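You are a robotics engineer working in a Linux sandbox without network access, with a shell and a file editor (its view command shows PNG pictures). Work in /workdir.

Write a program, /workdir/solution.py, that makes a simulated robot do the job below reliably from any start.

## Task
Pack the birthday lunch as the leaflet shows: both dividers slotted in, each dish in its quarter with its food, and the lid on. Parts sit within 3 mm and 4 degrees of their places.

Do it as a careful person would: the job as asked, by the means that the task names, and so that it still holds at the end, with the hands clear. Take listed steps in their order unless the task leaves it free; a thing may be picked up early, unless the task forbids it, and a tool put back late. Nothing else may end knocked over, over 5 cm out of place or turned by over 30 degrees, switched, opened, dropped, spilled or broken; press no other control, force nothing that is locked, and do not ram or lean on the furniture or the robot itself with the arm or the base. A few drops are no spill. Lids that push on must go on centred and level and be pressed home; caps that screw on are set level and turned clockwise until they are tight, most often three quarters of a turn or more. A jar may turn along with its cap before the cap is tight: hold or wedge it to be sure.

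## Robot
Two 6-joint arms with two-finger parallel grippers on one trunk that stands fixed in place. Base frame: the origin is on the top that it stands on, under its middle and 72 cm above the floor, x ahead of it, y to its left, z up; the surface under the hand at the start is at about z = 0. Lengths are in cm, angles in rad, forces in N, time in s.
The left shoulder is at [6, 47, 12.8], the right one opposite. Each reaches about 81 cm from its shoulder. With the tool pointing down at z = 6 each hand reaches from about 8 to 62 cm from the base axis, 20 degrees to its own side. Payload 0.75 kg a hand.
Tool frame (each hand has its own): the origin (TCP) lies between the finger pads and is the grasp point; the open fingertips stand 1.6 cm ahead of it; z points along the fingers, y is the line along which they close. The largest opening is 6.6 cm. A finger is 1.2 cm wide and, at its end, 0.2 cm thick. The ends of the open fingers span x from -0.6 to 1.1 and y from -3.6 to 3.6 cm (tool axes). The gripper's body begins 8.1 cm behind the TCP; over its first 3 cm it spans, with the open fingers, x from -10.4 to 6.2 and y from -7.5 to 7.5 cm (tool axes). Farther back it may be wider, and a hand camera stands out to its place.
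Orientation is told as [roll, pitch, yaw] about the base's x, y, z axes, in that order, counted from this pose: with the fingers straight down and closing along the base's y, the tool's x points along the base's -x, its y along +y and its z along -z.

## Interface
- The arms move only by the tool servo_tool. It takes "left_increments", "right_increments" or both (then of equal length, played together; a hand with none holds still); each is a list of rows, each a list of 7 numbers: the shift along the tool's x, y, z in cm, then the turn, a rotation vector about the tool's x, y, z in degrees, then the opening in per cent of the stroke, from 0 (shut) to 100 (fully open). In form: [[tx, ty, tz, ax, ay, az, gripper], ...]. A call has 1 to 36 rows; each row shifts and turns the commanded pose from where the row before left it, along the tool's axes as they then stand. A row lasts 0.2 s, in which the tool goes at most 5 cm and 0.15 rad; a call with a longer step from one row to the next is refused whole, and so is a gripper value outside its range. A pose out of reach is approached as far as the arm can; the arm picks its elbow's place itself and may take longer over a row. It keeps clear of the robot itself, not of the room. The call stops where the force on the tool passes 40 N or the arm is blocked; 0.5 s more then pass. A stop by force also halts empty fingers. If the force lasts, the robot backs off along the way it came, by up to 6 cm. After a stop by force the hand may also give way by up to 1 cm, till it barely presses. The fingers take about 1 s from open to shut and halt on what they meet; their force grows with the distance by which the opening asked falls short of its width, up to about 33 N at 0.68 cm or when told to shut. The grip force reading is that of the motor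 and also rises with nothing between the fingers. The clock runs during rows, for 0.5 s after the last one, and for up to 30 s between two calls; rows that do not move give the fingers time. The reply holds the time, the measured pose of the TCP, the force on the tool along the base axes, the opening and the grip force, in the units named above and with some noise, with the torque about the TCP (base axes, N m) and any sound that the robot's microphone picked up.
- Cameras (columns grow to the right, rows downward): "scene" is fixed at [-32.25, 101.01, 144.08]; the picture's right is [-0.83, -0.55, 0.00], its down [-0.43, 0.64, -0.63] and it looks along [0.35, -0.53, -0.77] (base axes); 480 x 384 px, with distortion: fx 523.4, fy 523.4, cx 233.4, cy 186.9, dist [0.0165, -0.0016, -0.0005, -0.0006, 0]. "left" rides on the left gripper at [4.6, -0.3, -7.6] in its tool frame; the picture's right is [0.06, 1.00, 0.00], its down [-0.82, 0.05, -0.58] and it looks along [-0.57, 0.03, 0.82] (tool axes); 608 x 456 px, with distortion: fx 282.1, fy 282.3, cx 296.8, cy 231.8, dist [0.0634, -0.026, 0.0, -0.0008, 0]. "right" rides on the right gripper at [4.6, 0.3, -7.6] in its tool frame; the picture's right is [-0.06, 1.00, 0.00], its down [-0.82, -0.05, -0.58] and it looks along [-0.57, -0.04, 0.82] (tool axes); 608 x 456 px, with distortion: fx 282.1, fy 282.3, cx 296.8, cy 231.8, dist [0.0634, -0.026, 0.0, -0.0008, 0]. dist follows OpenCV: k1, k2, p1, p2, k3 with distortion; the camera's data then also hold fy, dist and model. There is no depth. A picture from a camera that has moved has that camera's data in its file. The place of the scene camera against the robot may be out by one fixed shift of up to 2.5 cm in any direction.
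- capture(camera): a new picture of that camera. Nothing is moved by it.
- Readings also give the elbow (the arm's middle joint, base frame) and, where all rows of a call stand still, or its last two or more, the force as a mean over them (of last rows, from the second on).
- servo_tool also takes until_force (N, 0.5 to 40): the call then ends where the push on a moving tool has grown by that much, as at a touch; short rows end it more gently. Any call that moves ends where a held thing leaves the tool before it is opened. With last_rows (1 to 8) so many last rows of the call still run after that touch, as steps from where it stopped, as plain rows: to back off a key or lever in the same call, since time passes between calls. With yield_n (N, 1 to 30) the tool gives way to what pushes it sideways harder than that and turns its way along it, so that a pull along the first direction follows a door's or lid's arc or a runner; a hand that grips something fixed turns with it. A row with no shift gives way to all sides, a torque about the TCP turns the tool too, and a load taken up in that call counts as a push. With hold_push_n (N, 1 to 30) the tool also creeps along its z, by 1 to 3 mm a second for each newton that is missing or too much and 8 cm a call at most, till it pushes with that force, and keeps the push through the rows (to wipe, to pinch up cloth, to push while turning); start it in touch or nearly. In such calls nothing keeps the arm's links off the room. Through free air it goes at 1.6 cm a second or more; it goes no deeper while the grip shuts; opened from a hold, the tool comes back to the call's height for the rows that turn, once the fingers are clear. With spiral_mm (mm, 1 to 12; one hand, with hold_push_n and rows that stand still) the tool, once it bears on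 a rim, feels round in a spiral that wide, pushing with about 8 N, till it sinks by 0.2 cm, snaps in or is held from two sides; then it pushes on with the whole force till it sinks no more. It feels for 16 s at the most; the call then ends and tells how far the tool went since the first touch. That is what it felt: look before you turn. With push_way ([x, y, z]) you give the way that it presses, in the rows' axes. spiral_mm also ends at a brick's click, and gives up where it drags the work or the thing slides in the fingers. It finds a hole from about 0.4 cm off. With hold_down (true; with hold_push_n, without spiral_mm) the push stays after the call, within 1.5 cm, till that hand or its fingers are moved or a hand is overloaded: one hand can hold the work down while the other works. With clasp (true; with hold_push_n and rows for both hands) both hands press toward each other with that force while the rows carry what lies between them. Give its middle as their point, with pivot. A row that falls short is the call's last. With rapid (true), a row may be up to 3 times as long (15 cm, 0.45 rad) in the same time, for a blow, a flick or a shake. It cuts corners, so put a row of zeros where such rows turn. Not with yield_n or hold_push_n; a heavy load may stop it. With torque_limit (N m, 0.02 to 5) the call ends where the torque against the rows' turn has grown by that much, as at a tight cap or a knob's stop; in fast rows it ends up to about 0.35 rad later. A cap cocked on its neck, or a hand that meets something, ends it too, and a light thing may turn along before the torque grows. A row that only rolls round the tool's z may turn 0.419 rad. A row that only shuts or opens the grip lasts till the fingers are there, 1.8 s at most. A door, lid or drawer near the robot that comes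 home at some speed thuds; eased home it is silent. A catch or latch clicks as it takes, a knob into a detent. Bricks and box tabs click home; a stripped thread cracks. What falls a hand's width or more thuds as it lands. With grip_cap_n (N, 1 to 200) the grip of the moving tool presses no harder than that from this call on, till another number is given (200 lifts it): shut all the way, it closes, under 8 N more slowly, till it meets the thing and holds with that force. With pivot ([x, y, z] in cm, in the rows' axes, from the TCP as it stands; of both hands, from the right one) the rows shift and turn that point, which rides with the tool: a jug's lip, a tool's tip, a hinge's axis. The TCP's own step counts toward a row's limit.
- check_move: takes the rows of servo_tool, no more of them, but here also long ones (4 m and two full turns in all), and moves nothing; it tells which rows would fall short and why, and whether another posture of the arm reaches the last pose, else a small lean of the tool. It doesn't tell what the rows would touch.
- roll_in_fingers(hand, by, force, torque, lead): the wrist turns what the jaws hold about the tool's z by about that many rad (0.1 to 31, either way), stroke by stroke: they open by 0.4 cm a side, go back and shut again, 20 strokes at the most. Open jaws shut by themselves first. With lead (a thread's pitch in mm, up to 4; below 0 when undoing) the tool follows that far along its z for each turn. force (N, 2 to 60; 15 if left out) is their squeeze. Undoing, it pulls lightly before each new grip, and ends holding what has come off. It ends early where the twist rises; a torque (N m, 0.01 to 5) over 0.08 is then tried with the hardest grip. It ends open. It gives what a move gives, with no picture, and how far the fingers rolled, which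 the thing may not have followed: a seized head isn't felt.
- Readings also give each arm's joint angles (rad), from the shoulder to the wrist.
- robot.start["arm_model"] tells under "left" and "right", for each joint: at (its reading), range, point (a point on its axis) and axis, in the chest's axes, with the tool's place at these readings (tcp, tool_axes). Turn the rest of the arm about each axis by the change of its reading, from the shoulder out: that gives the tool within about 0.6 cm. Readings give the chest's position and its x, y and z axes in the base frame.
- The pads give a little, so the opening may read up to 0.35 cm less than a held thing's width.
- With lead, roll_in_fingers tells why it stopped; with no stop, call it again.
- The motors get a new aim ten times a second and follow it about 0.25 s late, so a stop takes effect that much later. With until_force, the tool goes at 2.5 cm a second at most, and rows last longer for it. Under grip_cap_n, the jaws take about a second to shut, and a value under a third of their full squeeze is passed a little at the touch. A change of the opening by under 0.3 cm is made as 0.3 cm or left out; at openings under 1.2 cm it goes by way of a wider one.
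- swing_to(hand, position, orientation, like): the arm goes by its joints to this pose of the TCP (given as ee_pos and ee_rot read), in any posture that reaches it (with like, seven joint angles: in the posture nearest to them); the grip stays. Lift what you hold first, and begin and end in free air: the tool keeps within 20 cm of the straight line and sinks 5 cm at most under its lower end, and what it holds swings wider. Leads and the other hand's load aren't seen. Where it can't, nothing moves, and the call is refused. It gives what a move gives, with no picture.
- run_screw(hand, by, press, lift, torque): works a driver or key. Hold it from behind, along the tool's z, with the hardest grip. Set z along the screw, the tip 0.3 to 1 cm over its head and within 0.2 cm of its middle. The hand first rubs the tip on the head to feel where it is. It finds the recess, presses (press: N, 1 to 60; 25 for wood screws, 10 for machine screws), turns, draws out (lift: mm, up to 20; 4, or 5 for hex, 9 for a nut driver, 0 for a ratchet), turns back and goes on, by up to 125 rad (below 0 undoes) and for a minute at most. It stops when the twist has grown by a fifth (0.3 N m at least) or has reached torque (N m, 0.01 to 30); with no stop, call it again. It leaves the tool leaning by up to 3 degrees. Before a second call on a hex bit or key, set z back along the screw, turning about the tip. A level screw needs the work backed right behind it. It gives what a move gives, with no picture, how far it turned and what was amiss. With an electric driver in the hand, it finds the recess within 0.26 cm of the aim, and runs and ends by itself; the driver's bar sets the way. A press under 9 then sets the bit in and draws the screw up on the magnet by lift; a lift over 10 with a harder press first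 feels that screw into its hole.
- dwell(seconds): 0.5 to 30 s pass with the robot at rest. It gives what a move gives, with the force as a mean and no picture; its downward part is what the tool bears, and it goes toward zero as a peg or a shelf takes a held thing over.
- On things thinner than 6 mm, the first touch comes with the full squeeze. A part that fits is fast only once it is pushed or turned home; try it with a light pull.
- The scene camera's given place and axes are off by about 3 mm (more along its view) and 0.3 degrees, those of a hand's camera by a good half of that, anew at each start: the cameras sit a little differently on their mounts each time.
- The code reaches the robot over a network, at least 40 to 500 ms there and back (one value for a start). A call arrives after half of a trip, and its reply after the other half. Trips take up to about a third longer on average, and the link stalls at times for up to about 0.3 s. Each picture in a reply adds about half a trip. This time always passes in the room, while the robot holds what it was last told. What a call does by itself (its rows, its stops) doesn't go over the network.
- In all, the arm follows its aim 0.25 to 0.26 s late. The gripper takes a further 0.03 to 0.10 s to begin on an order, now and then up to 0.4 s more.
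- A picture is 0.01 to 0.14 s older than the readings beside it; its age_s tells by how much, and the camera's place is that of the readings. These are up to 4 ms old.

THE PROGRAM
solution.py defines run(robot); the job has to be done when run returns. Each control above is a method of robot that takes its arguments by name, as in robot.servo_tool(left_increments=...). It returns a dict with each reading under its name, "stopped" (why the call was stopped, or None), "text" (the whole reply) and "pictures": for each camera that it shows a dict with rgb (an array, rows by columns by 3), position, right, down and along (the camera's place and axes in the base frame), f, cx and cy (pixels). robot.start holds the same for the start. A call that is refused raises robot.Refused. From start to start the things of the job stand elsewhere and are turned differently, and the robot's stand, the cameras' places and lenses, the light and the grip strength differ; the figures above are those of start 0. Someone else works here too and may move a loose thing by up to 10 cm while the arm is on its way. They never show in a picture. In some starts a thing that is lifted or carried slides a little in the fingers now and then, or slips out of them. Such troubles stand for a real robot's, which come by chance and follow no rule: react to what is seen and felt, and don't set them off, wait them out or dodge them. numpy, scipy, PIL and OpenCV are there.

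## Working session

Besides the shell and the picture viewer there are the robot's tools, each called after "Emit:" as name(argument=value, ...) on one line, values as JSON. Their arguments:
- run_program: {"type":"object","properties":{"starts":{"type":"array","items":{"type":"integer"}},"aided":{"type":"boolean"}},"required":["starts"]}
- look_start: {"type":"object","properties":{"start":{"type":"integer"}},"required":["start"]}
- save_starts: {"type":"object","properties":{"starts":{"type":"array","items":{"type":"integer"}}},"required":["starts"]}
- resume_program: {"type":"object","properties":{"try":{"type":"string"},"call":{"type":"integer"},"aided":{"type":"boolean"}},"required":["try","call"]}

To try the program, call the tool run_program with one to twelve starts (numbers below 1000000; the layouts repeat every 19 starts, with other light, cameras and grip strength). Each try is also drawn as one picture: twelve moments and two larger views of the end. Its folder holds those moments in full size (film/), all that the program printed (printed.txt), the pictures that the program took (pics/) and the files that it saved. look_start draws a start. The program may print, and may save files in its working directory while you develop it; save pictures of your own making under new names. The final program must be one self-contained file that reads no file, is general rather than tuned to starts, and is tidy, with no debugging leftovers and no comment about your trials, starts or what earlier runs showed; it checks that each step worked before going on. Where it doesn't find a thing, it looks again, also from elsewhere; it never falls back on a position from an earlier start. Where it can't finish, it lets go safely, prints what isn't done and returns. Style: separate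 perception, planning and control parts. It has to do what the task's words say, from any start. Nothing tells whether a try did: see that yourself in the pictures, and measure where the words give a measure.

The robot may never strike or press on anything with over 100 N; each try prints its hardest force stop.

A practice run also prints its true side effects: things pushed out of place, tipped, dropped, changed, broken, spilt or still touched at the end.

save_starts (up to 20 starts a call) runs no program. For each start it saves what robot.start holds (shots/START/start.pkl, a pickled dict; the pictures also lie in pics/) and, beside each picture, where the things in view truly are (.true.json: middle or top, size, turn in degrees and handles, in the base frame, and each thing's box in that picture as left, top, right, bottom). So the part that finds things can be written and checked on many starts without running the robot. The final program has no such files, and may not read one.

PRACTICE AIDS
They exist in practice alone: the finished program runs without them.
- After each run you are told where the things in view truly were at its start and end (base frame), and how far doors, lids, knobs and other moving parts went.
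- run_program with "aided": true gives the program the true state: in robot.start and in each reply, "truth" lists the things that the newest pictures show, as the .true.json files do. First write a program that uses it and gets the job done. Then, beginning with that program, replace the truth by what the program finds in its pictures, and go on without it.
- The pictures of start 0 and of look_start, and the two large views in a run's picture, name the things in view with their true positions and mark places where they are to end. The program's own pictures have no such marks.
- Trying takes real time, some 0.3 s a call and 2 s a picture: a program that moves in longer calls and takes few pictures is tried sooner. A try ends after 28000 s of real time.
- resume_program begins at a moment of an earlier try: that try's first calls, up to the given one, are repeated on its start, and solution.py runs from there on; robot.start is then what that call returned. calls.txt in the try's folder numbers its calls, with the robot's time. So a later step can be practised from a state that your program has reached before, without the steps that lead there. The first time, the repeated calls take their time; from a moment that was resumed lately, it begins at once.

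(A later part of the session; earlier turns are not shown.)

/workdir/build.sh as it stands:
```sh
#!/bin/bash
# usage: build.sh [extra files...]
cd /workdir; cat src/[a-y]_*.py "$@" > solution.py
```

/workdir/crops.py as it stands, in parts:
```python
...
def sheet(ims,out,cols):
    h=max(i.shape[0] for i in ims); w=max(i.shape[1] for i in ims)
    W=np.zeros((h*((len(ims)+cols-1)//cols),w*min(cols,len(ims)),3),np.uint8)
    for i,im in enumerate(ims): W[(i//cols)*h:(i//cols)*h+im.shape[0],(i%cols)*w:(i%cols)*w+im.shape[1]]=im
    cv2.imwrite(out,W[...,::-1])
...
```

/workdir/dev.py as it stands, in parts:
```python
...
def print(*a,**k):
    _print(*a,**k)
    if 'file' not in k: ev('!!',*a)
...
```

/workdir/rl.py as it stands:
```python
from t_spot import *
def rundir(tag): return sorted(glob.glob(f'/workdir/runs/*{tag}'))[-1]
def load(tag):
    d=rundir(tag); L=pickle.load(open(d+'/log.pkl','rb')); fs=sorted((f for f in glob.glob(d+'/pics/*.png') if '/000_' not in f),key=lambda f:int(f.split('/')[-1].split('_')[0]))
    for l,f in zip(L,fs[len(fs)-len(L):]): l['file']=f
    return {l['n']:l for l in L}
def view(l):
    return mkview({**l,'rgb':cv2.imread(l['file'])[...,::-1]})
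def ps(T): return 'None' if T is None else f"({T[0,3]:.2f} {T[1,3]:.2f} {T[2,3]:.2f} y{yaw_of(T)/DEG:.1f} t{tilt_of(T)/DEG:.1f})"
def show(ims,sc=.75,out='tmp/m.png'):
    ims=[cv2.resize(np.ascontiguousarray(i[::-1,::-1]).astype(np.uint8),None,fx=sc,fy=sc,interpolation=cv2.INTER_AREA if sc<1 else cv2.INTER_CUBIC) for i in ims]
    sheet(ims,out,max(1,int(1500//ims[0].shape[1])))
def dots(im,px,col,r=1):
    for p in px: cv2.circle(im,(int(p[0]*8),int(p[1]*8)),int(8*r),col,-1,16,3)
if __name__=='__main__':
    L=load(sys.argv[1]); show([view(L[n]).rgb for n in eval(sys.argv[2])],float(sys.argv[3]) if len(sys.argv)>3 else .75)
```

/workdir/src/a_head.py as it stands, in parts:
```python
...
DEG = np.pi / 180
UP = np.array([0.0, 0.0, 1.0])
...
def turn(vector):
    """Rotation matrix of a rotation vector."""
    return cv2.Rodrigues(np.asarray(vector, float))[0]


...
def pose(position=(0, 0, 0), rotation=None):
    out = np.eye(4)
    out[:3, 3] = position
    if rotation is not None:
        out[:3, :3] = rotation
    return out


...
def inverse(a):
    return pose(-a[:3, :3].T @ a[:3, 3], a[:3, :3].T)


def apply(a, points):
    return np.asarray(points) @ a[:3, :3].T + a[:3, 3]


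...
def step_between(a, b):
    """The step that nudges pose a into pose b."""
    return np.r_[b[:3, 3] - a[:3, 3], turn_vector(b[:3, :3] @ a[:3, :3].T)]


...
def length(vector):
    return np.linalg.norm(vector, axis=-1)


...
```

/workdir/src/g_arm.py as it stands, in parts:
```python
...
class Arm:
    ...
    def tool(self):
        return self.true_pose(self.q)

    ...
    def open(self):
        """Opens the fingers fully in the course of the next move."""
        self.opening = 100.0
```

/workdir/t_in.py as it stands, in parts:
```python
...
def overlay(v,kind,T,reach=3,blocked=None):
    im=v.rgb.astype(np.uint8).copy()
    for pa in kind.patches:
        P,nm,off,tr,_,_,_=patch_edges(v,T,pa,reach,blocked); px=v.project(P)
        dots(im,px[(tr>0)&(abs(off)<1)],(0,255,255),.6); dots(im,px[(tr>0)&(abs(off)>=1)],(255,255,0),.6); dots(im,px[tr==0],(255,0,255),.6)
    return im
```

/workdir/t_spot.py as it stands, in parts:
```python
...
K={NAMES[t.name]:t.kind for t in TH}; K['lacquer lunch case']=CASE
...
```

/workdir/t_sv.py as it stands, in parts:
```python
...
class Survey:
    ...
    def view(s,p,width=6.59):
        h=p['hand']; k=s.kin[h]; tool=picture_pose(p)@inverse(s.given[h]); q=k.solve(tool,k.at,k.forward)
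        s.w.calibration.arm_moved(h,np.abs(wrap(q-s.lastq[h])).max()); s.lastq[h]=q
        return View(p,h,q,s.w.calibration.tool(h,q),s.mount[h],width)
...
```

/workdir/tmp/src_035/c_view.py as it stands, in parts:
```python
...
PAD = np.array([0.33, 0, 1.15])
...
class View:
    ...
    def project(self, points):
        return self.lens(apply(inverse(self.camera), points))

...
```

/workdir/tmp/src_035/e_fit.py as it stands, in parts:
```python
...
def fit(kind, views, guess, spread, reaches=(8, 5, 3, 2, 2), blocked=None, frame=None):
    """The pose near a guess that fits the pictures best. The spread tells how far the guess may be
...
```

```bash
cd /workdir && ./build.sh dev.py && ./py -c "import solution" && rm -f events.txt; cat sm.py | head -30
```

```text
# compact summary of runs: sm.py <run prefix> [full]
import sys,glob,re
for d in sorted(glob.glob(f'/workdir/runs/{sys.argv[1]}*')):
    ev=open(d+'/events.txt').read().split('\n'); out=[]; last=None; seq=''
    for l in ev:
        m=re.match(r'(\d+) (locate|seated) (.*?) [lr] ',l)
        if m and m[3]!=last: last=m[3]; seq+=f" |{m[1]} {last.split()[0][:5]} "
        m=re.match(r'\d+ +took (\w) (\w+)',l)
        if m: seq+=m[1].upper() if m[2]=='goal' else m[1]
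        m=re.match(r'\d+ +home (\w+) \[(.*?)\]',l)
        if m: v=[float(x) for x in m[2].split()]; seq+=f"{'' if m[1]=='True' else 'x'}({100*v[0]:.0f}{','+format(v[2],'.1f') if v[2]>1.5 else ''})"
        if 'SLID' in l: seq+='~'
        if '!!' in l or 'Error' in l: out.append(l[:150]); seq+='!'
    print(d.split('/')[-1],seq); print('   '+'\n   '.join(out[:12])) if out else None
```

Emit:
run_program(starts=[176,177,178,179,180,181,182,183,184,185,186,187], aided=true)

```text
start 176: the program ran to its end; ended at 994 s after 684 calls; force stops 0; side effects: none; picture: runs/047_start176/film.png
truly, at the start (base frame, cm): lacquer lunch case middle [28.0, -5.0, 2.8], turned -90.0 degrees; long divider middle [28.3, -24.8, 2.8], turned 1.0 degrees; short divider middle [28.3, -29.2, 2.8], turned 1.0 degrees; blue oblong dish middle [44.2, 30.3, 1.8], turned -102.0 degrees; green oblong dish middle [41.6, 18.1, 1.8], turned -102.0 degrees; white round dish middle [35.4, 28.1, 2.2], turned -102.0 degrees; pink round dish middle [32.8, 15.8, 2.2], turned -102.0 degrees; grilled salmon piece middle [25.3, 39.0, 1.8], turned -178.0 degrees; omelette slice middle [16.4, 36.3, 1.2], turned 128.0 degrees; omelette slice middle [15.3, 19.2, 1.2], turned -83.0 degrees; simmered pumpkin piece middle [32.0, 36.5, 2.3], turned -102.0 degrees; moulded rice middle [28.5, 22.6, 2.4], turned -102.0 degrees; lacquer lid middle [30.5, -43.5, 1.5], turned 0.0 degrees; birthday lunch leaflet middle [55.9, -5.3, 13.3], turned -91.0 degrees; cypress serving board middle [33.0, 24.5, 0.4], turned -102.0 degrees; divider stand middle [28.3, -27.0, 1.0], turned 1.0 degrees
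truly, at the end (base frame, cm): lacquer lunch case middle [28.4, -3.2, 2.8], turned -91.0 degrees; long divider middle [28.4, -3.2, 2.6], turned -91.0 degrees; short divider middle [28.4, -3.3, 2.6], turned -1.0 degrees; blue oblong dish middle [33.3, 2.4, 1.6], turned 89.0 degrees; green oblong dish middle [23.5, -9.1, 1.6], turned 91.0 degrees; white round dish middle [33.0, -9.1, 2.0], turned 145.0 degrees; pink round dish middle [23.9, 2.6, 2.0], turned 165.0 degrees; grilled salmon piece middle [33.2, 2.5, 2.0], turned -89.0 degrees; omelette slice middle [23.6, -7.1, 2.2], turned -91.0 degrees; omelette slice middle [23.4, -11.0, 2.2], turned -92.0 degrees; simmered pumpkin piece middle [33.0, -9.2, 2.5], turned -3.0 degrees; moulded rice middle [23.8, 2.7, 2.6], turned -91.0 degrees; lacquer lid middle [28.4, -3.2, 6.4], turned 89.0 degrees; divider stand middle [28.3, -27.0, 1.0], turned 0.0 degrees; cypress serving board middle [33.0, 24.5, 0.4], turned -102.0 degrees
short divider: the short divider has slid in the fingers
blue dish: the left arm stopped: stopped in row 10 (left hand): the held thing left the tool; the commanded pose is now the measured one
The blue dish slipped out of the fingers.
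lid: the lid has slid in the fingers
packed
calls 684 t 993.5

start 177: the program ran to its end; ended at 1275 s after 931 calls; force stops 0; side effects: none; picture: runs/047_start177/film.png
truly, at the start (base frame, cm): lacquer lunch case middle [26.7, -16.5, 2.8], turned -95.0 degrees; long divider middle [29.3, -35.5, 2.8], turned 0.0 degrees; short divider middle [29.3, -39.9, 2.8], turned 0.0 degrees; blue oblong dish middle [44.2, 20.3, 1.8], turned -102.0 degrees; green oblong dish middle [41.6, 8.1, 1.8], turned -102.0 degrees; white round dish middle [35.4, 18.1, 2.2], turned -102.0 degrees; pink round dish middle [32.8, 5.8, 2.2], turned -102.0 degrees; grilled salmon piece middle [25.5, 24.8, 1.8], turned -102.0 degrees; omelette slice middle [13.2, 31.8, 1.2], turned -141.0 degrees; omelette slice middle [17.3, 17.3, 1.2], turned 22.0 degrees; simmered pumpkin piece middle [32.0, 26.5, 2.3], turned -102.0 degrees; moulded rice middle [28.5, 12.6, 2.4], turned -102.0 degrees; lacquer lid middle [30.5, -53.5, 1.5], turned 0.0 degrees; cypress serving board middle [33.0, 14.5, 0.4], turned -102.0 degrees; birthday lunch leaflet middle [56.9, -16.1, 13.3], turned -92.0 degrees; divider stand middle [29.3, -37.7, 1.0], turned 0.0 degrees
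truly, at the end (base frame, cm): lacquer lunch case middle [33.7, -19.6, 2.8], turned -94.0 degrees; simmered pumpkin piece middle [37.8, -25.7, 2.5], turned -94.0 degrees; lacquer lid middle [33.7, -19.7, 6.4], turned -94.0 degrees; divider stand middle [29.3, -37.8, 1.0], turned 0.0 degrees; cypress serving board middle [33.0, 14.5, 0.4], turned -102.0 degrees; birthday lunch leaflet middle [56.9, -16.1, 13.3], turned -92.0 degrees
long divider: the case's rim did not show
packed
calls 931 t 1274.9

start 178: the program ran to its end; ended at 1080 s after 713 calls; force stops 0; side effects: none; picture: runs/047_start178/film.png
truly, at the start (base frame, cm): lacquer lunch case middle [26.9, -8.5, 2.8], turned -89.0 degrees; long divider middle [29.5, -25.0, 2.8], turned 0.0 degrees; short divider middle [29.5, -29.4, 2.8], turned 0.0 degrees; blue oblong dish middle [44.2, 30.3, 1.8], turned -102.0 degrees; green oblong dish middle [41.6, 18.1, 1.8], turned -102.0 degrees; white round dish middle [35.4, 28.1, 2.2], turned -102.0 degrees; pink round dish middle [32.8, 15.8, 2.2], turned -102.0 degrees; grilled salmon piece middle [26.6, 33.5, 1.8], turned -53.0 degrees; omelette slice middle [17.0, 34.6, 1.2], turned 78.0 degrees; omelette slice middle [10.8, 15.5, 1.2], turned 121.0 degrees; simmered pumpkin piece middle [35.4, 40.2, 1.9], turned -123.0 degrees; moulded rice middle [27.2, 25.3, 2.4], turned -65.0 degrees; lacquer lid middle [30.5, -43.5, 1.5], turned 0.0 degrees; cypress serving board middle [33.0, 24.5, 0.4], turned -102.0 degrees; birthday lunch leaflet middle [55.5, -5.0, 13.3], turned -90.0 degrees; divider stand middle [29.5, -27.2, 1.0], turned 0.0 degrees
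truly, at the end (base frame, cm): lacquer lunch case middle [26.8, -8.5, 2.8], turned -89.0 degrees; simmered pumpkin piece middle [31.6, -14.2, 2.5], turned -179.0 degrees; lacquer lid middle [26.8, -8.5, 6.4], turned 91.0 degrees; divider stand middle [29.5, -27.3, 1.0], turned 0.0 degrees; cypress serving board middle [33.0, 24.5, 0.4], turned -102.0 degrees
omelette: the omelette did not go all the way down
pumpkin: the left arm stopped: stopped in row 5 (left hand): the held thing left the tool; the commanded pose is now the measured one
The pumpkin slipped out of the fingers.
pumpkin: the right arm stopped: stopped in row 5 (right hand): the held thing left the tool; the commanded pose is now the measured one
The pumpkin slipped out of the fingers.
packed
calls 713 t 1079.8

start 179: the program ran to its end; ended at 802 s after 515 calls; force stops 0; side effects: none; picture: runs/047_start179/film.png
truly, at the start (base frame, cm): lacquer lunch case middle [28.0, 15.0, 2.8], turned -90.0 degrees; long divider middle [28.0, -4.9, 2.8], turned -4.0 degrees; short divider middle [27.7, -9.3, 2.8], turned -4.0 degrees; blue oblong dish middle [44.2, 50.3, 1.8], turned -102.0 degrees; green oblong dish middle [41.6, 38.1, 1.8], turned -102.0 degrees; white round dish middle [35.4, 48.1, 2.2], turned -102.0 degrees; pink round dish middle [32.8, 35.9, 2.2], turned -102.0 degrees; grilled salmon piece middle [25.5, 54.8, 1.8], turned -102.0 degrees; omelette slice middle [18.3, 58.7, 1.2], turned -108.0 degrees; omelette slice middle [15.4, 33.6, 1.6], turned -157.0 degrees; simmered pumpkin piece middle [36.0, 55.7, 2.3], turned 103.0 degrees; moulded rice middle [25.1, 46.9, 2.4], turned -41.0 degrees; lacquer lid middle [30.5, -23.5, 1.5], turned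 0.0 degrees; cypress serving board middle [33.0, 44.5, 0.4], turned -102.0 degrees; birthday lunch leaflet middle [56.9, 15.3, 13.3], turned -90.0 degrees
truly, at the end (base frame, cm): lacquer lunch case middle [28.1, 15.4, 2.8], turned -90.0 degrees; lacquer lid middle [28.0, 15.4, 6.4], turned 90.0 degrees; cypress serving board middle [33.0, 44.5, 0.4], turned -102.0 degrees; divider stand middle [27.8, -7.0, 1.0], turned -4.0 degrees; birthday lunch leaflet middle [56.9, 15.3, 13.3], turned -90.0 degrees
packed
calls 515 t 801.8

start 180: the program ran to its end; ended at 951 s after 631 calls; force stops 0; side effects: none; picture: runs/047_start180/film.png
truly, at the start (base frame, cm): lacquer lunch case middle [28.0, -5.0, 2.8], turned -90.0 degrees; long divider middle [29.0, -25.2, 2.8], turned -6.0 degrees; short divider middle [28.6, -29.6, 2.8], turned -6.0 degrees; blue oblong dish middle [44.2, 30.3, 1.8], turned -102.0 degrees; green oblong dish middle [41.6, 18.1, 1.8], turned -102.0 degrees; white round dish middle [32.4, 25.6, 2.2], turned -42.0 degrees; pink round dish middle [32.8, 15.8, 2.2], turned -102.0 degrees; grilled salmon piece middle [25.5, 34.8, 1.8], turned -102.0 degrees; omelette slice middle [16.4, 33.1, 1.2], turned -36.0 degrees; omelette slice middle [12.7, 18.0, 1.2], turned -108.0 degrees; simmered pumpkin piece middle [35.4, 40.4, 1.8], turned 44.0 degrees; moulded rice middle [25.1, 28.3, 2.4], turned 0.0 degrees; lacquer lid middle [30.5, -43.5, 1.5], turned 0.0 degrees; cypress serving board middle [33.0, 24.5, 0.4], turned -102.0 degrees; divider stand middle [28.8, -27.4, 1.0], turned -6.0 degrees; birthday lunch leaflet middle [55.5, -5.0, 13.3], turned -90.0 degrees
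truly, at the end (base frame, cm): lacquer lunch case middle [28.0, -5.3, 2.8], turned -90.0 degrees; simmered pumpkin piece middle [32.6, -11.1, 2.5], turned 0.0 degrees; lacquer lid middle [28.0, -5.3, 6.4], turned 90.0 degrees; divider stand middle [28.8, -27.4, 1.0], turned -6.0 degrees; cypress serving board middle [33.0, 24.5, 0.4], turned -102.0 degrees
omelette: the omelette is no longer where it was
omelette: the omelette lies elsewhere than it was seen
packed
calls 631 t 951.0

start 181: the program ran to its end; ended at 1065 s after 661 calls; force stops 0; side effects: none; picture: runs/047_start181/film.png
truly, at the start (base frame, cm): lacquer lunch case middle [27.3, -7.3, 2.8], turned -91.0 degrees; long divider middle [29.1, -25.6, 2.8], turned 0.0 degrees; short divider middle [29.1, -30.0, 2.8], turned 0.0 degrees; blue oblong dish middle [44.5, 30.5, 1.8], turned -102.0 degrees; green oblong dish middle [42.0, 18.2, 1.8], turned -102.0 degrees; white round dish middle [35.8, 28.2, 2.2], turned -102.0 degrees; pink round dish middle [33.3, 15.9, 2.2], turned -102.0 degrees; grilled salmon piece middle [25.8, 34.8, 1.8], turned -102.0 degrees; omelette slice middle [22.5, 37.3, 2.0], turned -82.0 degrees; omelette slice middle [15.2, 23.6, 1.2], turned 66.0 degrees; simmered pumpkin piece middle [36.1, 40.2, 1.9], turned -129.0 degrees; moulded rice middle [29.0, 22.6, 2.4], turned -102.0 degrees; lacquer lid middle [30.5, -43.5, 1.5], turned 0.0 degrees; cypress serving board middle [33.4, 24.6, 0.4], turned -102.0 degrees; divider stand middle [29.1, -27.8, 1.0], turned 0.0 degrees; birthday lunch leaflet middle [57.2, -9.5, 13.3], turned -86.0 degrees
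truly, at the end (base frame, cm): lacquer lunch case middle [27.4, -7.3, 2.8], turned -91.0 degrees; simmered pumpkin piece middle [31.9, -13.3, 2.5], turned 179.0 degrees; lacquer lid middle [27.4, -7.3, 6.4], turned 89.0 degrees; divider stand middle [29.1, -27.8, 1.0], turned 0.0 degrees; cypress serving board middle [33.4, 24.6, 0.4], turned -102.0 degrees
packed
calls 661 t 1065.1

start 182: the program ran to its end; ended at 871 s after 531 calls; force stops 0; side effects: none; picture: runs/047_start182/film.png
truly, at the start (base frame, cm): lacquer lunch case middle [27.5, 4.3, 2.8], turned -91.0 degrees; long divider middle [29.5, -15.0, 2.8], turned 0.0 degrees; short divider middle [29.5, -19.4, 2.8], turned 0.0 degrees; blue oblong dish middle [44.2, 40.3, 1.8], turned -102.0 degrees; green oblong dish middle [41.6, 28.1, 1.8], turned -102.0 degrees; white round dish middle [35.4, 38.1, 2.2], turned -102.0 degrees; pink round dish middle [32.8, 25.8, 2.2], turned -102.0 degrees; grilled salmon piece middle [25.5, 44.8, 1.8], turned -102.0 degrees; omelette slice middle [23.6, 36.0, 2.0], turned -102.0 degrees; omelette slice middle [14.6, 31.7, 1.2], turned -119.0 degrees; simmered pumpkin piece middle [32.0, 46.5, 2.3], turned -102.0 degrees; moulded rice middle [28.5, 32.6, 2.4], turned -102.0 degrees; lacquer lid middle [30.5, -33.5, 1.5], turned 0.0 degrees; divider stand middle [29.5, -17.2, 1.0], turned 0.0 degrees; cypress serving board middle [33.0, 34.5, 0.4], turned -102.0 degrees; birthday lunch leaflet middle [56.4, 3.5, 13.3], turned -91.0 degrees
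truly, at the end (base frame, cm): lacquer lunch case middle [27.4, 3.9, 2.8], turned -91.0 degrees; long divider middle [27.5, 3.9, 2.6], turned 89.0 degrees; short divider middle [27.4, 3.9, 2.6], turned 179.0 degrees; blue oblong dish middle [32.2, 9.6, 1.6], turned -92.0 degrees; green oblong dish middle [22.5, -1.6, 1.6], turned 89.0 degrees; white round dish middle [32.1, -1.9, 2.0], turned 89.0 degrees; pink round dish middle [22.9, 9.8, 2.0], turned 153.0 degrees; grilled salmon piece middle [32.2, 9.6, 2.0], turned -90.0 degrees; omelette slice middle [22.6, 0.2, 2.2], turned -91.0 degrees; omelette slice middle [22.5, -3.7, 2.2], turned -92.0 degrees; simmered pumpkin piece middle [32.0, -2.0, 2.5], turned -1.0 degrees; moulded rice middle [23.0, 9.8, 2.6], turned 125.0 degrees; lacquer lid middle [27.4, 3.9, 6.4], turned 89.0 degrees; cypress serving board middle [33.0, 34.5, 0.4], turned -102.0 degrees; divider stand middle [29.5, -17.4, 1.0], turned 0.0 degrees
packed
calls 531 t 871.3

start 183: the program ran to its end; ended at 940 s after 599 calls; force stops 0; side effects: none; picture: runs/047_start183/film.png
truly, at the start (base frame, cm): lacquer lunch case middle [28.0, -5.0, 2.8], turned -90.0 degrees; long divider middle [28.7, -24.9, 2.8], turned 5.0 degrees; short divider middle [29.1, -29.3, 2.8], turned 5.0 degrees; blue oblong dish middle [44.2, 30.3, 1.8], turned -102.0 degrees; green oblong dish middle [41.6, 18.1, 1.8], turned -102.0 degrees; white round dish middle [35.4, 28.1, 2.2], turned -102.0 degrees; pink round dish middle [32.8, 15.8, 2.2], turned -102.0 degrees; grilled salmon piece middle [27.8, 36.9, 1.8], turned 59.0 degrees; omelette slice middle [18.5, 36.8, 1.2], turned -13.0 degrees; omelette slice middle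 [9.6, 20.9, 1.2], turned 151.0 degrees; simmered pumpkin piece middle [33.0, 40.7, 1.9], turned 47.0 degrees; moulded rice middle [25.7, 28.5, 2.4], turned 41.0 degrees; lacquer lid middle [30.5, -43.5, 1.5], turned 0.0 degrees; birthday lunch leaflet middle [57.3, -6.7, 13.3], turned -92.0 degrees; divider stand middle [28.9, -27.1, 1.0], turned 5.0 degrees; cypress serving board middle [33.0, 24.5, 0.4], turned -102.0 degrees
truly, at the end (base frame, cm): lacquer lunch case middle [28.0, -4.9, 2.8], turned -90.0 degrees; long divider middle [28.0, -4.9, 2.6], turned -90.0 degrees; short divider middle [28.0, -4.8, 2.6], turned 0.0 degrees; blue oblong dish middle [32.8, 1.0, 1.6], turned -90.0 degrees; green oblong dish middle [23.4, -10.6, 1.6], turned 91.0 degrees; white round dish middle [32.7, -10.7, 2.0], turned 149.0 degrees; pink round dish middle [23.2, 0.9, 2.0], turned 168.0 degrees; grilled salmon piece middle [32.7, 1.0, 2.0], turned -89.0 degrees; omelette slice middle [23.3, -8.6, 2.2], turned -89.0 degrees; omelette slice middle [23.3, -12.6, 2.2], turned -90.0 degrees; simmered pumpkin piece middle [32.7, -10.7, 2.5], turned -90.0 degrees; moulded rice middle [23.2, 0.9, 2.6], turned 55.0 degrees; lacquer lid middle [28.1, -4.8, 6.4], turned 90.0 degrees; divider stand middle [28.9, -27.1, 1.0], turned 6.0 degrees; cypress serving board middle [33.0, 24.5, 0.4], turned -102.0 degrees
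salmon: the left arm stopped: stopped in row 5 (left hand): the held thing left the tool; the commanded pose is now the measured one
The salmon slipped out of the fingers.
packed
calls 599 t 940.4

start 184: the program ran to its end; ended at 1192 s after 715 calls; force stops 0; side effects: none; picture: runs/047_start184/film.png
truly, at the start (base frame, cm): lacquer lunch case middle [26.8, -18.6, 2.8], turned -87.0 degrees; long divider middle [29.3, -35.4, 2.8], turned -3.0 degrees; short divider middle [29.1, -39.8, 2.8], turned -3.0 degrees; blue oblong dish middle [44.2, 20.3, 1.8], turned -102.0 degrees; green oblong dish middle [41.6, 8.1, 1.8], turned -102.0 degrees; white round dish middle [35.4, 18.1, 2.2], turned -102.0 degrees; pink round dish middle [32.8, 5.8, 2.2], turned -102.0 degrees; grilled salmon piece middle [27.4, 26.9, 1.8], turned -105.0 degrees; omelette slice middle [23.6, 16.0, 2.0], turned -102.0 degrees; omelette slice middle [11.5, 14.1, 1.2], turned 131.0 degrees; simmered pumpkin piece middle [35.5, 30.7, 1.5], turned 67.0 degrees; moulded rice middle [28.5, 12.6, 2.4], turned -102.0 degrees; lacquer lid middle [30.5, -53.5, 1.5], turned 0.0 degrees; cypress serving board middle [33.0, 14.5, 0.4], turned -102.0 degrees; divider stand middle [29.2, -37.6, 1.0], turned -3.0 degrees; birthday lunch leaflet middle [57.0, -15.4, 13.3], turned -88.0 degrees
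truly, at the end (base frame, cm): lacquer lunch case middle [26.6, -18.9, 2.8], turned -87.0 degrees; simmered pumpkin piece middle [31.6, -24.4, 2.5], turned 2.0 degrees; lacquer lid middle [26.6, -18.9, 6.4], turned 93.0 degrees; divider stand middle [29.2, -37.6, 1.0], turned -3.0 degrees; cypress serving board middle [33.0, 14.5, 0.4], turned -102.0 degrees; birthday lunch leaflet middle [57.0, -15.4, 13.3], turned -88.0 degrees
blue dish: the blue dish lies elsewhere than it was seen
packed
calls 715 t 1192.0

start 185: the program ran to its end; ended at 943 s after 497 calls; force stops 0; side effects: none; picture: runs/047_start185/film.png
truly, at the start (base frame, cm): lacquer lunch case middle [28.0, -5.0, 2.8], turned -90.0 degrees; long divider middle [29.3, -26.2, 2.8], turned -1.0 degrees; short divider middle [29.2, -30.6, 2.8], turned -1.0 degrees; blue oblong dish middle [44.2, 30.3, 1.8], turned -102.0 degrees; green oblong dish middle [41.6, 18.1, 1.8], turned -102.0 degrees; white round dish middle [35.0, 30.0, 2.2], turned -4.0 degrees; pink round dish middle [32.8, 15.8, 2.2], turned -102.0 degrees; grilled salmon piece middle [28.5, 37.5, 1.8], turned -116.0 degrees; omelette slice middle [23.6, 26.0, 2.0], turned -102.0 degrees; omelette slice middle [18.1, 17.8, 2.0], turned -180.0 degrees; simmered pumpkin piece middle [21.5, 17.4, 2.3], turned 94.0 degrees; moulded rice middle [28.5, 22.6, 2.4], turned -102.0 degrees; lacquer lid middle [30.5, -43.5, 1.5], turned 0.0 degrees; cypress serving board middle [33.0, 24.5, 0.4], turned -102.0 degrees; divider stand middle [29.3, -28.4, 1.0], turned -1.0 degrees; birthday lunch leaflet middle [55.8, -6.3, 13.3], turned -91.0 degrees
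truly, at the end (base frame, cm): lacquer lunch case middle [28.1, -5.1, 2.8], turned -90.0 degrees; long divider middle [28.1, -5.1, 2.6], turned -90.0 degrees; pink round dish middle [23.5, 0.6, 2.0], turned 169.0 degrees; simmered pumpkin piece middle [32.8, -10.9, 2.5], turned -90.0 degrees; moulded rice middle [23.4, 0.6, 2.6], turned -90.0 degrees; lacquer lid middle [28.1, -5.2, 6.4], turned 90.0 degrees; divider stand middle [29.3, -28.4, 1.0], turned -1.0 degrees; cypress serving board middle [33.0, 24.5, 0.4], turned -102.0 degrees
packed
calls 497 t 942.5

start 186: the program ran to its end; ended at 950 s after 712 calls; force stops 0; side effects: none; picture: runs/047_start186/film.png
truly, at the start (base frame, cm): lacquer lunch case middle [26.5, -6.8, 2.8], turned -93.0 degrees; long divider middle [29.5, -25.0, 2.8], turned 0.0 degrees; short divider middle [29.5, -29.4, 2.8], turned 0.0 degrees; blue oblong dish middle [44.2, 30.3, 1.8], turned -102.0 degrees; green oblong dish middle [41.6, 18.1, 1.8], turned -102.0 degrees; white round dish middle [35.4, 28.1, 2.2], turned -102.0 degrees; pink round dish middle [32.8, 15.8, 2.2], turned -102.0 degrees; grilled salmon piece middle [27.3, 37.6, 1.8], turned 14.0 degrees; omelette slice middle [20.3, 28.5, 2.0], turned 85.0 degrees; simmered pumpkin piece middle [34.0, 42.7, 1.5], turned -9.0 degrees; moulded rice middle [28.5, 22.6, 2.4], turned -102.0 degrees; lacquer lid middle [30.5, -43.5, 1.5], turned 0.0 degrees; cypress serving board middle [33.0, 24.5, 0.4], turned -102.0 degrees; birthday lunch leaflet middle [56.2, -10.2, 13.3], turned -93.0 degrees; divider stand middle [29.5, -27.2, 1.0], turned 0.0 degrees
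truly, at the end (base frame, cm): lacquer lunch case middle [26.3, -7.1, 2.8], turned -93.0 degrees; long divider middle [26.3, -7.1, 2.6], turned -93.0 degrees; short divider middle [26.3, -7.2, 2.6], turned -3.0 degrees; blue oblong dish middle [31.3, -1.6, 1.6], turned 87.0 degrees; green oblong dish middle [21.3, -12.7, 1.6], turned 87.0 degrees; white round dish middle [30.7, -13.2, 2.0], turned -177.0 degrees; pink round dish middle [21.8, -1.1, 2.0], turned 164.0 degrees; grilled salmon piece middle [31.3, -1.7, 2.0], turned -92.0 degrees; omelette slice middle [21.1, -14.6, 2.2], turned -95.0 degrees; omelette slice middle [21.4, -10.7, 2.2], turned -94.0 degrees; simmered pumpkin piece middle [30.8, -13.1, 2.5], turned -93.0 degrees; moulded rice middle [21.8, -1.1, 2.6], turned -21.0 degrees; lacquer lid middle [26.3, -7.2, 6.4], turned 87.0 degrees; divider stand middle [29.5, -27.2, 1.0], turned 0.0 degrees; cypress serving board middle [33.0, 24.5, 0.4], turned -102.0 degrees; birthday lunch leaflet middle [56.2, -10.2, 13.3], turned -93.0 degrees
packed
calls 712 t 949.5

start 187: the program ran to its end; ended at 1014 s after 560 calls; force stops 0; side effects: none; picture: runs/047_start187/film.png
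truly, at the start (base frame, cm): lacquer lunch case middle [28.0, -5.0, 2.8], turned -90.0 degrees; long divider middle [29.5, -25.0, 2.8], turned 0.0 degrees; short divider middle [29.5, -29.4, 2.8], turned 0.0 degrees; blue oblong dish middle [44.2, 30.3, 1.8], turned -102.0 degrees; green oblong dish middle [41.6, 18.1, 1.8], turned -102.0 degrees; white round dish middle [35.4, 28.1, 2.2], turned -102.0 degrees; pink round dish middle [32.8, 15.8, 2.2], turned -102.0 degrees; grilled salmon piece middle [25.5, 34.8, 1.8], turned -102.0 degrees; omelette slice middle [23.6, 26.0, 2.0], turned -102.0 degrees; omelette slice middle [9.7, 21.0, 1.2], turned 135.0 degrees; simmered pumpkin piece middle [32.0, 36.5, 2.3], turned -102.0 degrees; moulded rice middle [21.6, 20.0, 2.4], turned 100.0 degrees; lacquer lid middle [30.5, -43.5, 1.5], turned 0.0 degrees; birthday lunch leaflet middle [55.5, -5.0, 13.3], turned -90.0 degrees; divider stand middle [29.5, -27.2, 1.0], turned 0.0 degrees; cypress serving board middle [33.0, 24.5, 0.4], turned -102.0 degrees
truly, at the end (base frame, cm): lacquer lunch case middle [28.0, -5.2, 2.8], turned -90.0 degrees; simmered pumpkin piece middle [32.6, -10.9, 2.5], turned -1.0 degrees; lacquer lid middle [28.0, -5.1, 6.4], turned 90.0 degrees; divider stand middle [29.5, -27.3, 1.0], turned 0.0 degrees; cypress serving board middle [33.0, 24.5, 0.4], turned -102.0 degrees
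long divider: the long divider has slid in the fingers
white dish: the white dish is no longer where it was
white dish: the white dish lies elsewhere than it was seen
packed
calls 560 t 1013.6
```

```bash
cd /workdir && ./py acc.py 047 | cut -c1-190; ./py sm.py 047_start176 | cut -c1-420;  ./py sm.py 047_start178 | cut -c1-420; grep -B12 -A12 "did not go all" runs/047_start178/events.txt | cut -c1-170
```

```text
blue dish  (-5.8, 4.7) n27 meas-true [0.01 0.02] sd [0.04 0.04] | placed n13 med [-0.02 -0.01] sd [0.07 0.1 ] | final rms 0.12 top [0.14 0.16 0.27]
green dish (5.8, -4.7) n31 meas-true [ 0.02 -0.02] sd [0.05 0.05] | placed n17 med [-0.02 -0.01] sd [0.1  0.14] | final rms 0.16 top [0.19 0.19 0.27]
omelette   (3.8, -4.7) n30 meas-true [0.02 0.01] sd [0.05 0.05] | placed n16 med [-0.05  0.05] sd [0.08 0.09] | final rms 0.13 top [0.15 0.18 0.21]
omelette   (7.8, -4.7) n32 meas-true [ 0.   -0.02] sd [0.06 0.08] | placed n18 med [-0.02  0.06] sd [0.11 0.14] | final rms 0.17 top [0.21 0.23 0.25]
pink dish  (-5.8, -4.7) n26 meas-true [-0.01  0.01] sd [0.05 0.06] | placed n12 med [ 0.05 -0.  ] sd [0.07 0.08] | final rms 0.11 top [0.15 0.16 0.16]
pumpkin    (5.8, 4.7) n30 meas-true [ 0.03 -0.02] sd [0.06 0.06] | placed n15 med [ 0. -0.] sd [0.07 0.08] | final rms 0.12 top [0.15 0.18 0.19]
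rice       (-5.8, -4.7) n28 meas-true [-0.01  0.01] sd [0.05 0.05] | placed n14 med [-0.   -0.05] sd [0.1 0.1] | final rms 0.11 top [0.16 0.19 0.2 ]
salmon     (-5.8, 4.7) n32 meas-true [0.02 0.02] sd [0.05 0.04] | placed n18 med [ 0.05 -0.01] sd [0.14 0.06] | final rms 0.12 top [0.16 0.16 0.19]
white dish (5.8, 4.7) n27 meas-true [0.03 0.  ] sd [0.05 0.06] | placed n13 med [-0.02 -0.01] sd [0.07 0.07] | final rms 0.12 top [0.18 0.22 0.24]
047_start176  |39 long R(1) |76 short R~!R(7) |149 pink L(7) |182 white L~(16) |221 green L(17,1.9) |255 blue L!!L~(10) |325 omele Lx(21)R(17)L~(17) |434 salmo L~x(19)L(8) |495 rice L(15) |527 pumpk L(11) |576 pink (7) |580 white (9) |586 green (15,1.9) |590 blue (11) |594 omele (10,1.6)(16) |603 salmo (9) |607 rice (16) |611 pumpk (8,1.9) |617 lid R~!R(1)
   89 !! short divider: the short divider has slid in the fingers
   269 !! blue dish: the left arm stopped: stopped in row 10 (left hand): the held thing left the tool; the commanded pose is now the measured one
   270 !! The blue dish slipped out of the fingers.
   634 !! lid: the lid has slid in the fingers
047_start178  |39 long R(1) |70 short R(2) |123 pink L(7) |152 white lR(7) |207 green l~R(5) |267 blue L~(11) |303 omele R~~x(38,2.1)R(10)L~~!lR(6) |455 salmo L(12) |490 rice L(15) |529 pumpk !!lRx(20)!!x(28,1.6)R(8) |648 pink (14) |652 white (9) |656 green (15) |660 blue (7) |664 omele (11)(15) |672 salmo (11) |676 rice (14) |680 pumpk (8) |684 lid R(14)
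   389 !! omelette: the omelette did not go all the way down
   538 !! pumpkin: the left arm stopped: stopped in row 5 (left hand): the held thing left the tool; the commanded pose is now the measured one
   539 !! The pumpkin slipped out of the fingers.
   609 !! pumpkin: the right arm stopped: stopped in row 5 (right hand): the held thing left the tool; the commanded pose is now the measured one
   610 !! The pumpkin slipped out of the fingers.
359   leads r [ 0  0 -3 -1 -2 -2] [-1  3  0  3  1 -3]
363 locate omelette r 0.81/0.95 (22.58 -17.01 1.00 y-88.5 t0.1) true(22.3 -16.5 1.0 y-88.0 t0)
363   home True [0.1  0.   1.36 0.07] (7.81 -4.62 1.00 y1.4 t0.1)
369 locate omelette l 0.93/1.00 (18.20 34.07 0.00 y77.3 t0.0) true(17.0 34.6 0.0 y78.0 t0)
371   confirm 0.85/1.00 [ 0.04 -0.06 -0.    0.32]
375   confirm 0.90/1.00 [ 0.03 -0.06 -0.   -0.1 ]
379   took l goal cost 6.1 pitch 25 w 3.62
380   inhand SLID [ -0.28   0.01   0.1   -0.01 -11.14   0.05] true(17.1 34.7 7.1 y78.0 t0) (18.15 33.79 6.92 y77.7 t10.9)
383   inhand firm [ 0.01 -0.   -0.03 -0.   -0.04  0.08] true(23.8 -12.6 6.9 y-90.0 t11) (24.13 -13.14 6.98 y-90.6 t0.4)
387   inhand SLID [-0.05  0.02  0.14 -0.02 -5.7  -0.11] true(22.2 -12.4 2.7 y-89.0 t11) (22.59 -12.75 2.72 y-90.0 t5.9)
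387   rim False (27.19 -9.19 0.00 y-89.9 t0.0)
389   steady False 1 [ 0.28 -0.41  1.59 -1.46 -0.41  0.14]
389 !! omelette: the omelette did not go all the way down
392   inhand firm [ 0.01 -0.   -0.   -0.01  0.01  0.03] true(22.3 -12.8 7.2 y-90.0 t18) (22.62 -13.45 7.34 y-90.2 t1.9)
397   leads l [-2  2 -5 -3  4  0] [2 3 1 0 3 1]
403 locate omelette l 0.89/1.00 (18.32 34.35 0.00 y77.6 t0.0) true(17.1 34.8 0.0 y78.0 t0)
405   confirm 0.94/1.00 [ 0.03 -0.03 -0.    0.06]
409   confirm 0.86/1.00 [ 0.08 -0.02  0.   -0.02]
412   took l relay cost 6.6 pitch 0 w 2.63
413   inhand firm [ 0.03 -0.    0.02 -0.02  0.07 -0.15] true(17.2 34.6 7.3 y78.0 t0) (18.44 34.09 7.25 y77.2 t0.1)
419   leads l [-2  3 -6  1  0 -3] [ 3  0  3 -1  2  0]
425 locate omelette r 0.81/1.00 (11.59 4.92 -0.00 y-120.6 t0.0) true(10.9 5.3 0.0 y-119.0 t0)
427   confirm 0.95/1.00 [ 0.01  0.01 -0.   -0.28]
431   confirm 0.87/1.00 [-0.    0.01  0.    0.24]
435   took r goal cost 1.0 pitch 6 w 2.67
```

```bash
cd /workdir && cat > tmp/casemove.py <<'E'
# where in a run the case truly moved
from rl import *
import pickle
for d in sorted(glob.glob('runs/'+sys.argv[1]+'*')):
    L=pickle.load(open(d+'/log.pkl','rb')); last=None; out=[]
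    for l in L:
        c=[t for t in l['truth'] or [] if 'lunch case' in t['name']]
        if not c: continue
        p=np.array(c[0]['centre'][:2])
        if last is not None and length(p-last[1])>0.35: out.append(f"{last[0]}-{l['n']} {last[2]} {(p-last[1]).round(1)}")
        last=l['n'],p,l['load']
    print(d[5:],out)
E
./py tmp/casemove.py 047
```

```text
047_start176 ['87-89 short divider [0.4 2. ]']
047_start177 ['33-37 None [ 6.9 -3. ]']
047_start178 []
047_start179 []
047_start180 []
047_start181 []
047_start182 []
047_start183 []
047_start184 []
047_start185 []
047_start186 []
047_start187 []
```

```bash
cd /workdir && sed -n '/^303 /,/^359/p' runs/047_start178/events.txt | grep "inhand\|took\|home" | cut -c1-170; cat > tmp/ih178.py <<'E'
from t_in import *
L=load('047_start178'); ims=[]; k=K['omelette slice']
ns=[n for n,l in L.items() if l['load']=='omelette' and n<395]
print(ns)
for n in ns[:2]+ns[-4:-2]:
    l=L[n]; v=view(l); held=l['held']
    def attempt(seed,spread): return fit(k,[v],v.tool@seed,spread,(18,10,6,4,3,2,2),frame=v.tool@pose(PAD))
    firm=attempt(held,(.16,.04,.05,.004,.006,.012))
    slid=max((attempt(pose(PAD+d*UP,turn((0,s*DEG,0)))@pose(-PAD)@held,(.32,.04,.4,.004,.05,.012)) for d in (.3,1,1.7) for s in (0,6,-6)),key=lambda s:s.score)
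    print(n,firm.score,firm.seen,slid.score,slid.seen,step_between(held,inverse(v.tool)@slid.place))
    c=v.project(apply(v.tool,PAD))
    for r in (firm,slid):
        im=overlay(v,k,r.place,2); ims.append(cv2.resize(cv2.getRectSubPix(im,(170,170),(float(c[0]),float(c[1]))),None,fx=1.9,fy=1.9,interpolation=cv2.INTER_CUBIC))
sheet(ims,'tmp/m.png',4)
E
./py tmp/ih178.py
```

```text
319   took r goal cost 4.9 pitch 25 w 3.61
320   inhand SLID [-0.23 -0.01  0.17  0.01 -4.89  0.14] true(10.8 15.5 7.2 y121.0 t0) (11.62 14.90 7.02 y120.1 t4.7)
323   inhand firm [ 0.02  0.   -0.04  0.    0.01 -0.11] true(22.2 -14.4 7.3 y-89.0 t5) (22.53 -14.87 7.24 y-89.8 t0.4)
326   inhand SLID [ -0.12  -0.01   0.09   0.03 -12.39   0.13] true(22.4 -16.4 3.3 y-89.0 t5) (22.64 -16.66 3.09 y-90.0 t12.3)
337   home False [0.38 0.   2.06 0.02] (8.19 -4.63 1.00 y2.1 t0.0)
348   took r goal cost 2.0 pitch 0 w 2.67
349   inhand firm [-0.    0.   -0.    0.03  0.07  0.14] true(22.2 -16.8 7.2 y-88.0 t0) (22.37 -17.41 7.16 y-89.5 t0.4)
351   inhand firm [ 0.02 -0.01  0.01  0.02  0.05  0.21] true(18.1 -10.6 10.2 y-89.0 t0) (18.38 -11.11 10.19 y-90.4 t0.1)
354   inhand firm [-0.02  0.   -0.01  0.03  0.07  0.05] true(22.3 -16.4 3.2 y-88.0 t0) (22.47 -16.99 3.19 y-89.5 t0.2)
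[320, 323, 326, 349, 351, 354, 380, 383, 387, 392]
320 0.7884476576774415 0.6842105263157895 0.861698539242956 0.6846846846846847 [-0.32 -0.01  0.12  0.   -0.09  0.  ]
323 0.8284754282558529 0.6875 0.8562383672892261 0.6814159292035398 [-0.14  0.01 -0.3   0.   -0.13 -0.  ]
380 0.8301015638571463 0.6696428571428571 0.9079000952573805 0.6818181818181818 [-0.48  0.01 -0.02 -0.   -0.19  0.  ]
383 0.8026183588947967 0.672566371681416 0.7996554296694752 0.672566371681416 [ 0.02 -0.01 -0.08  0.   -0.    0.  ]
```

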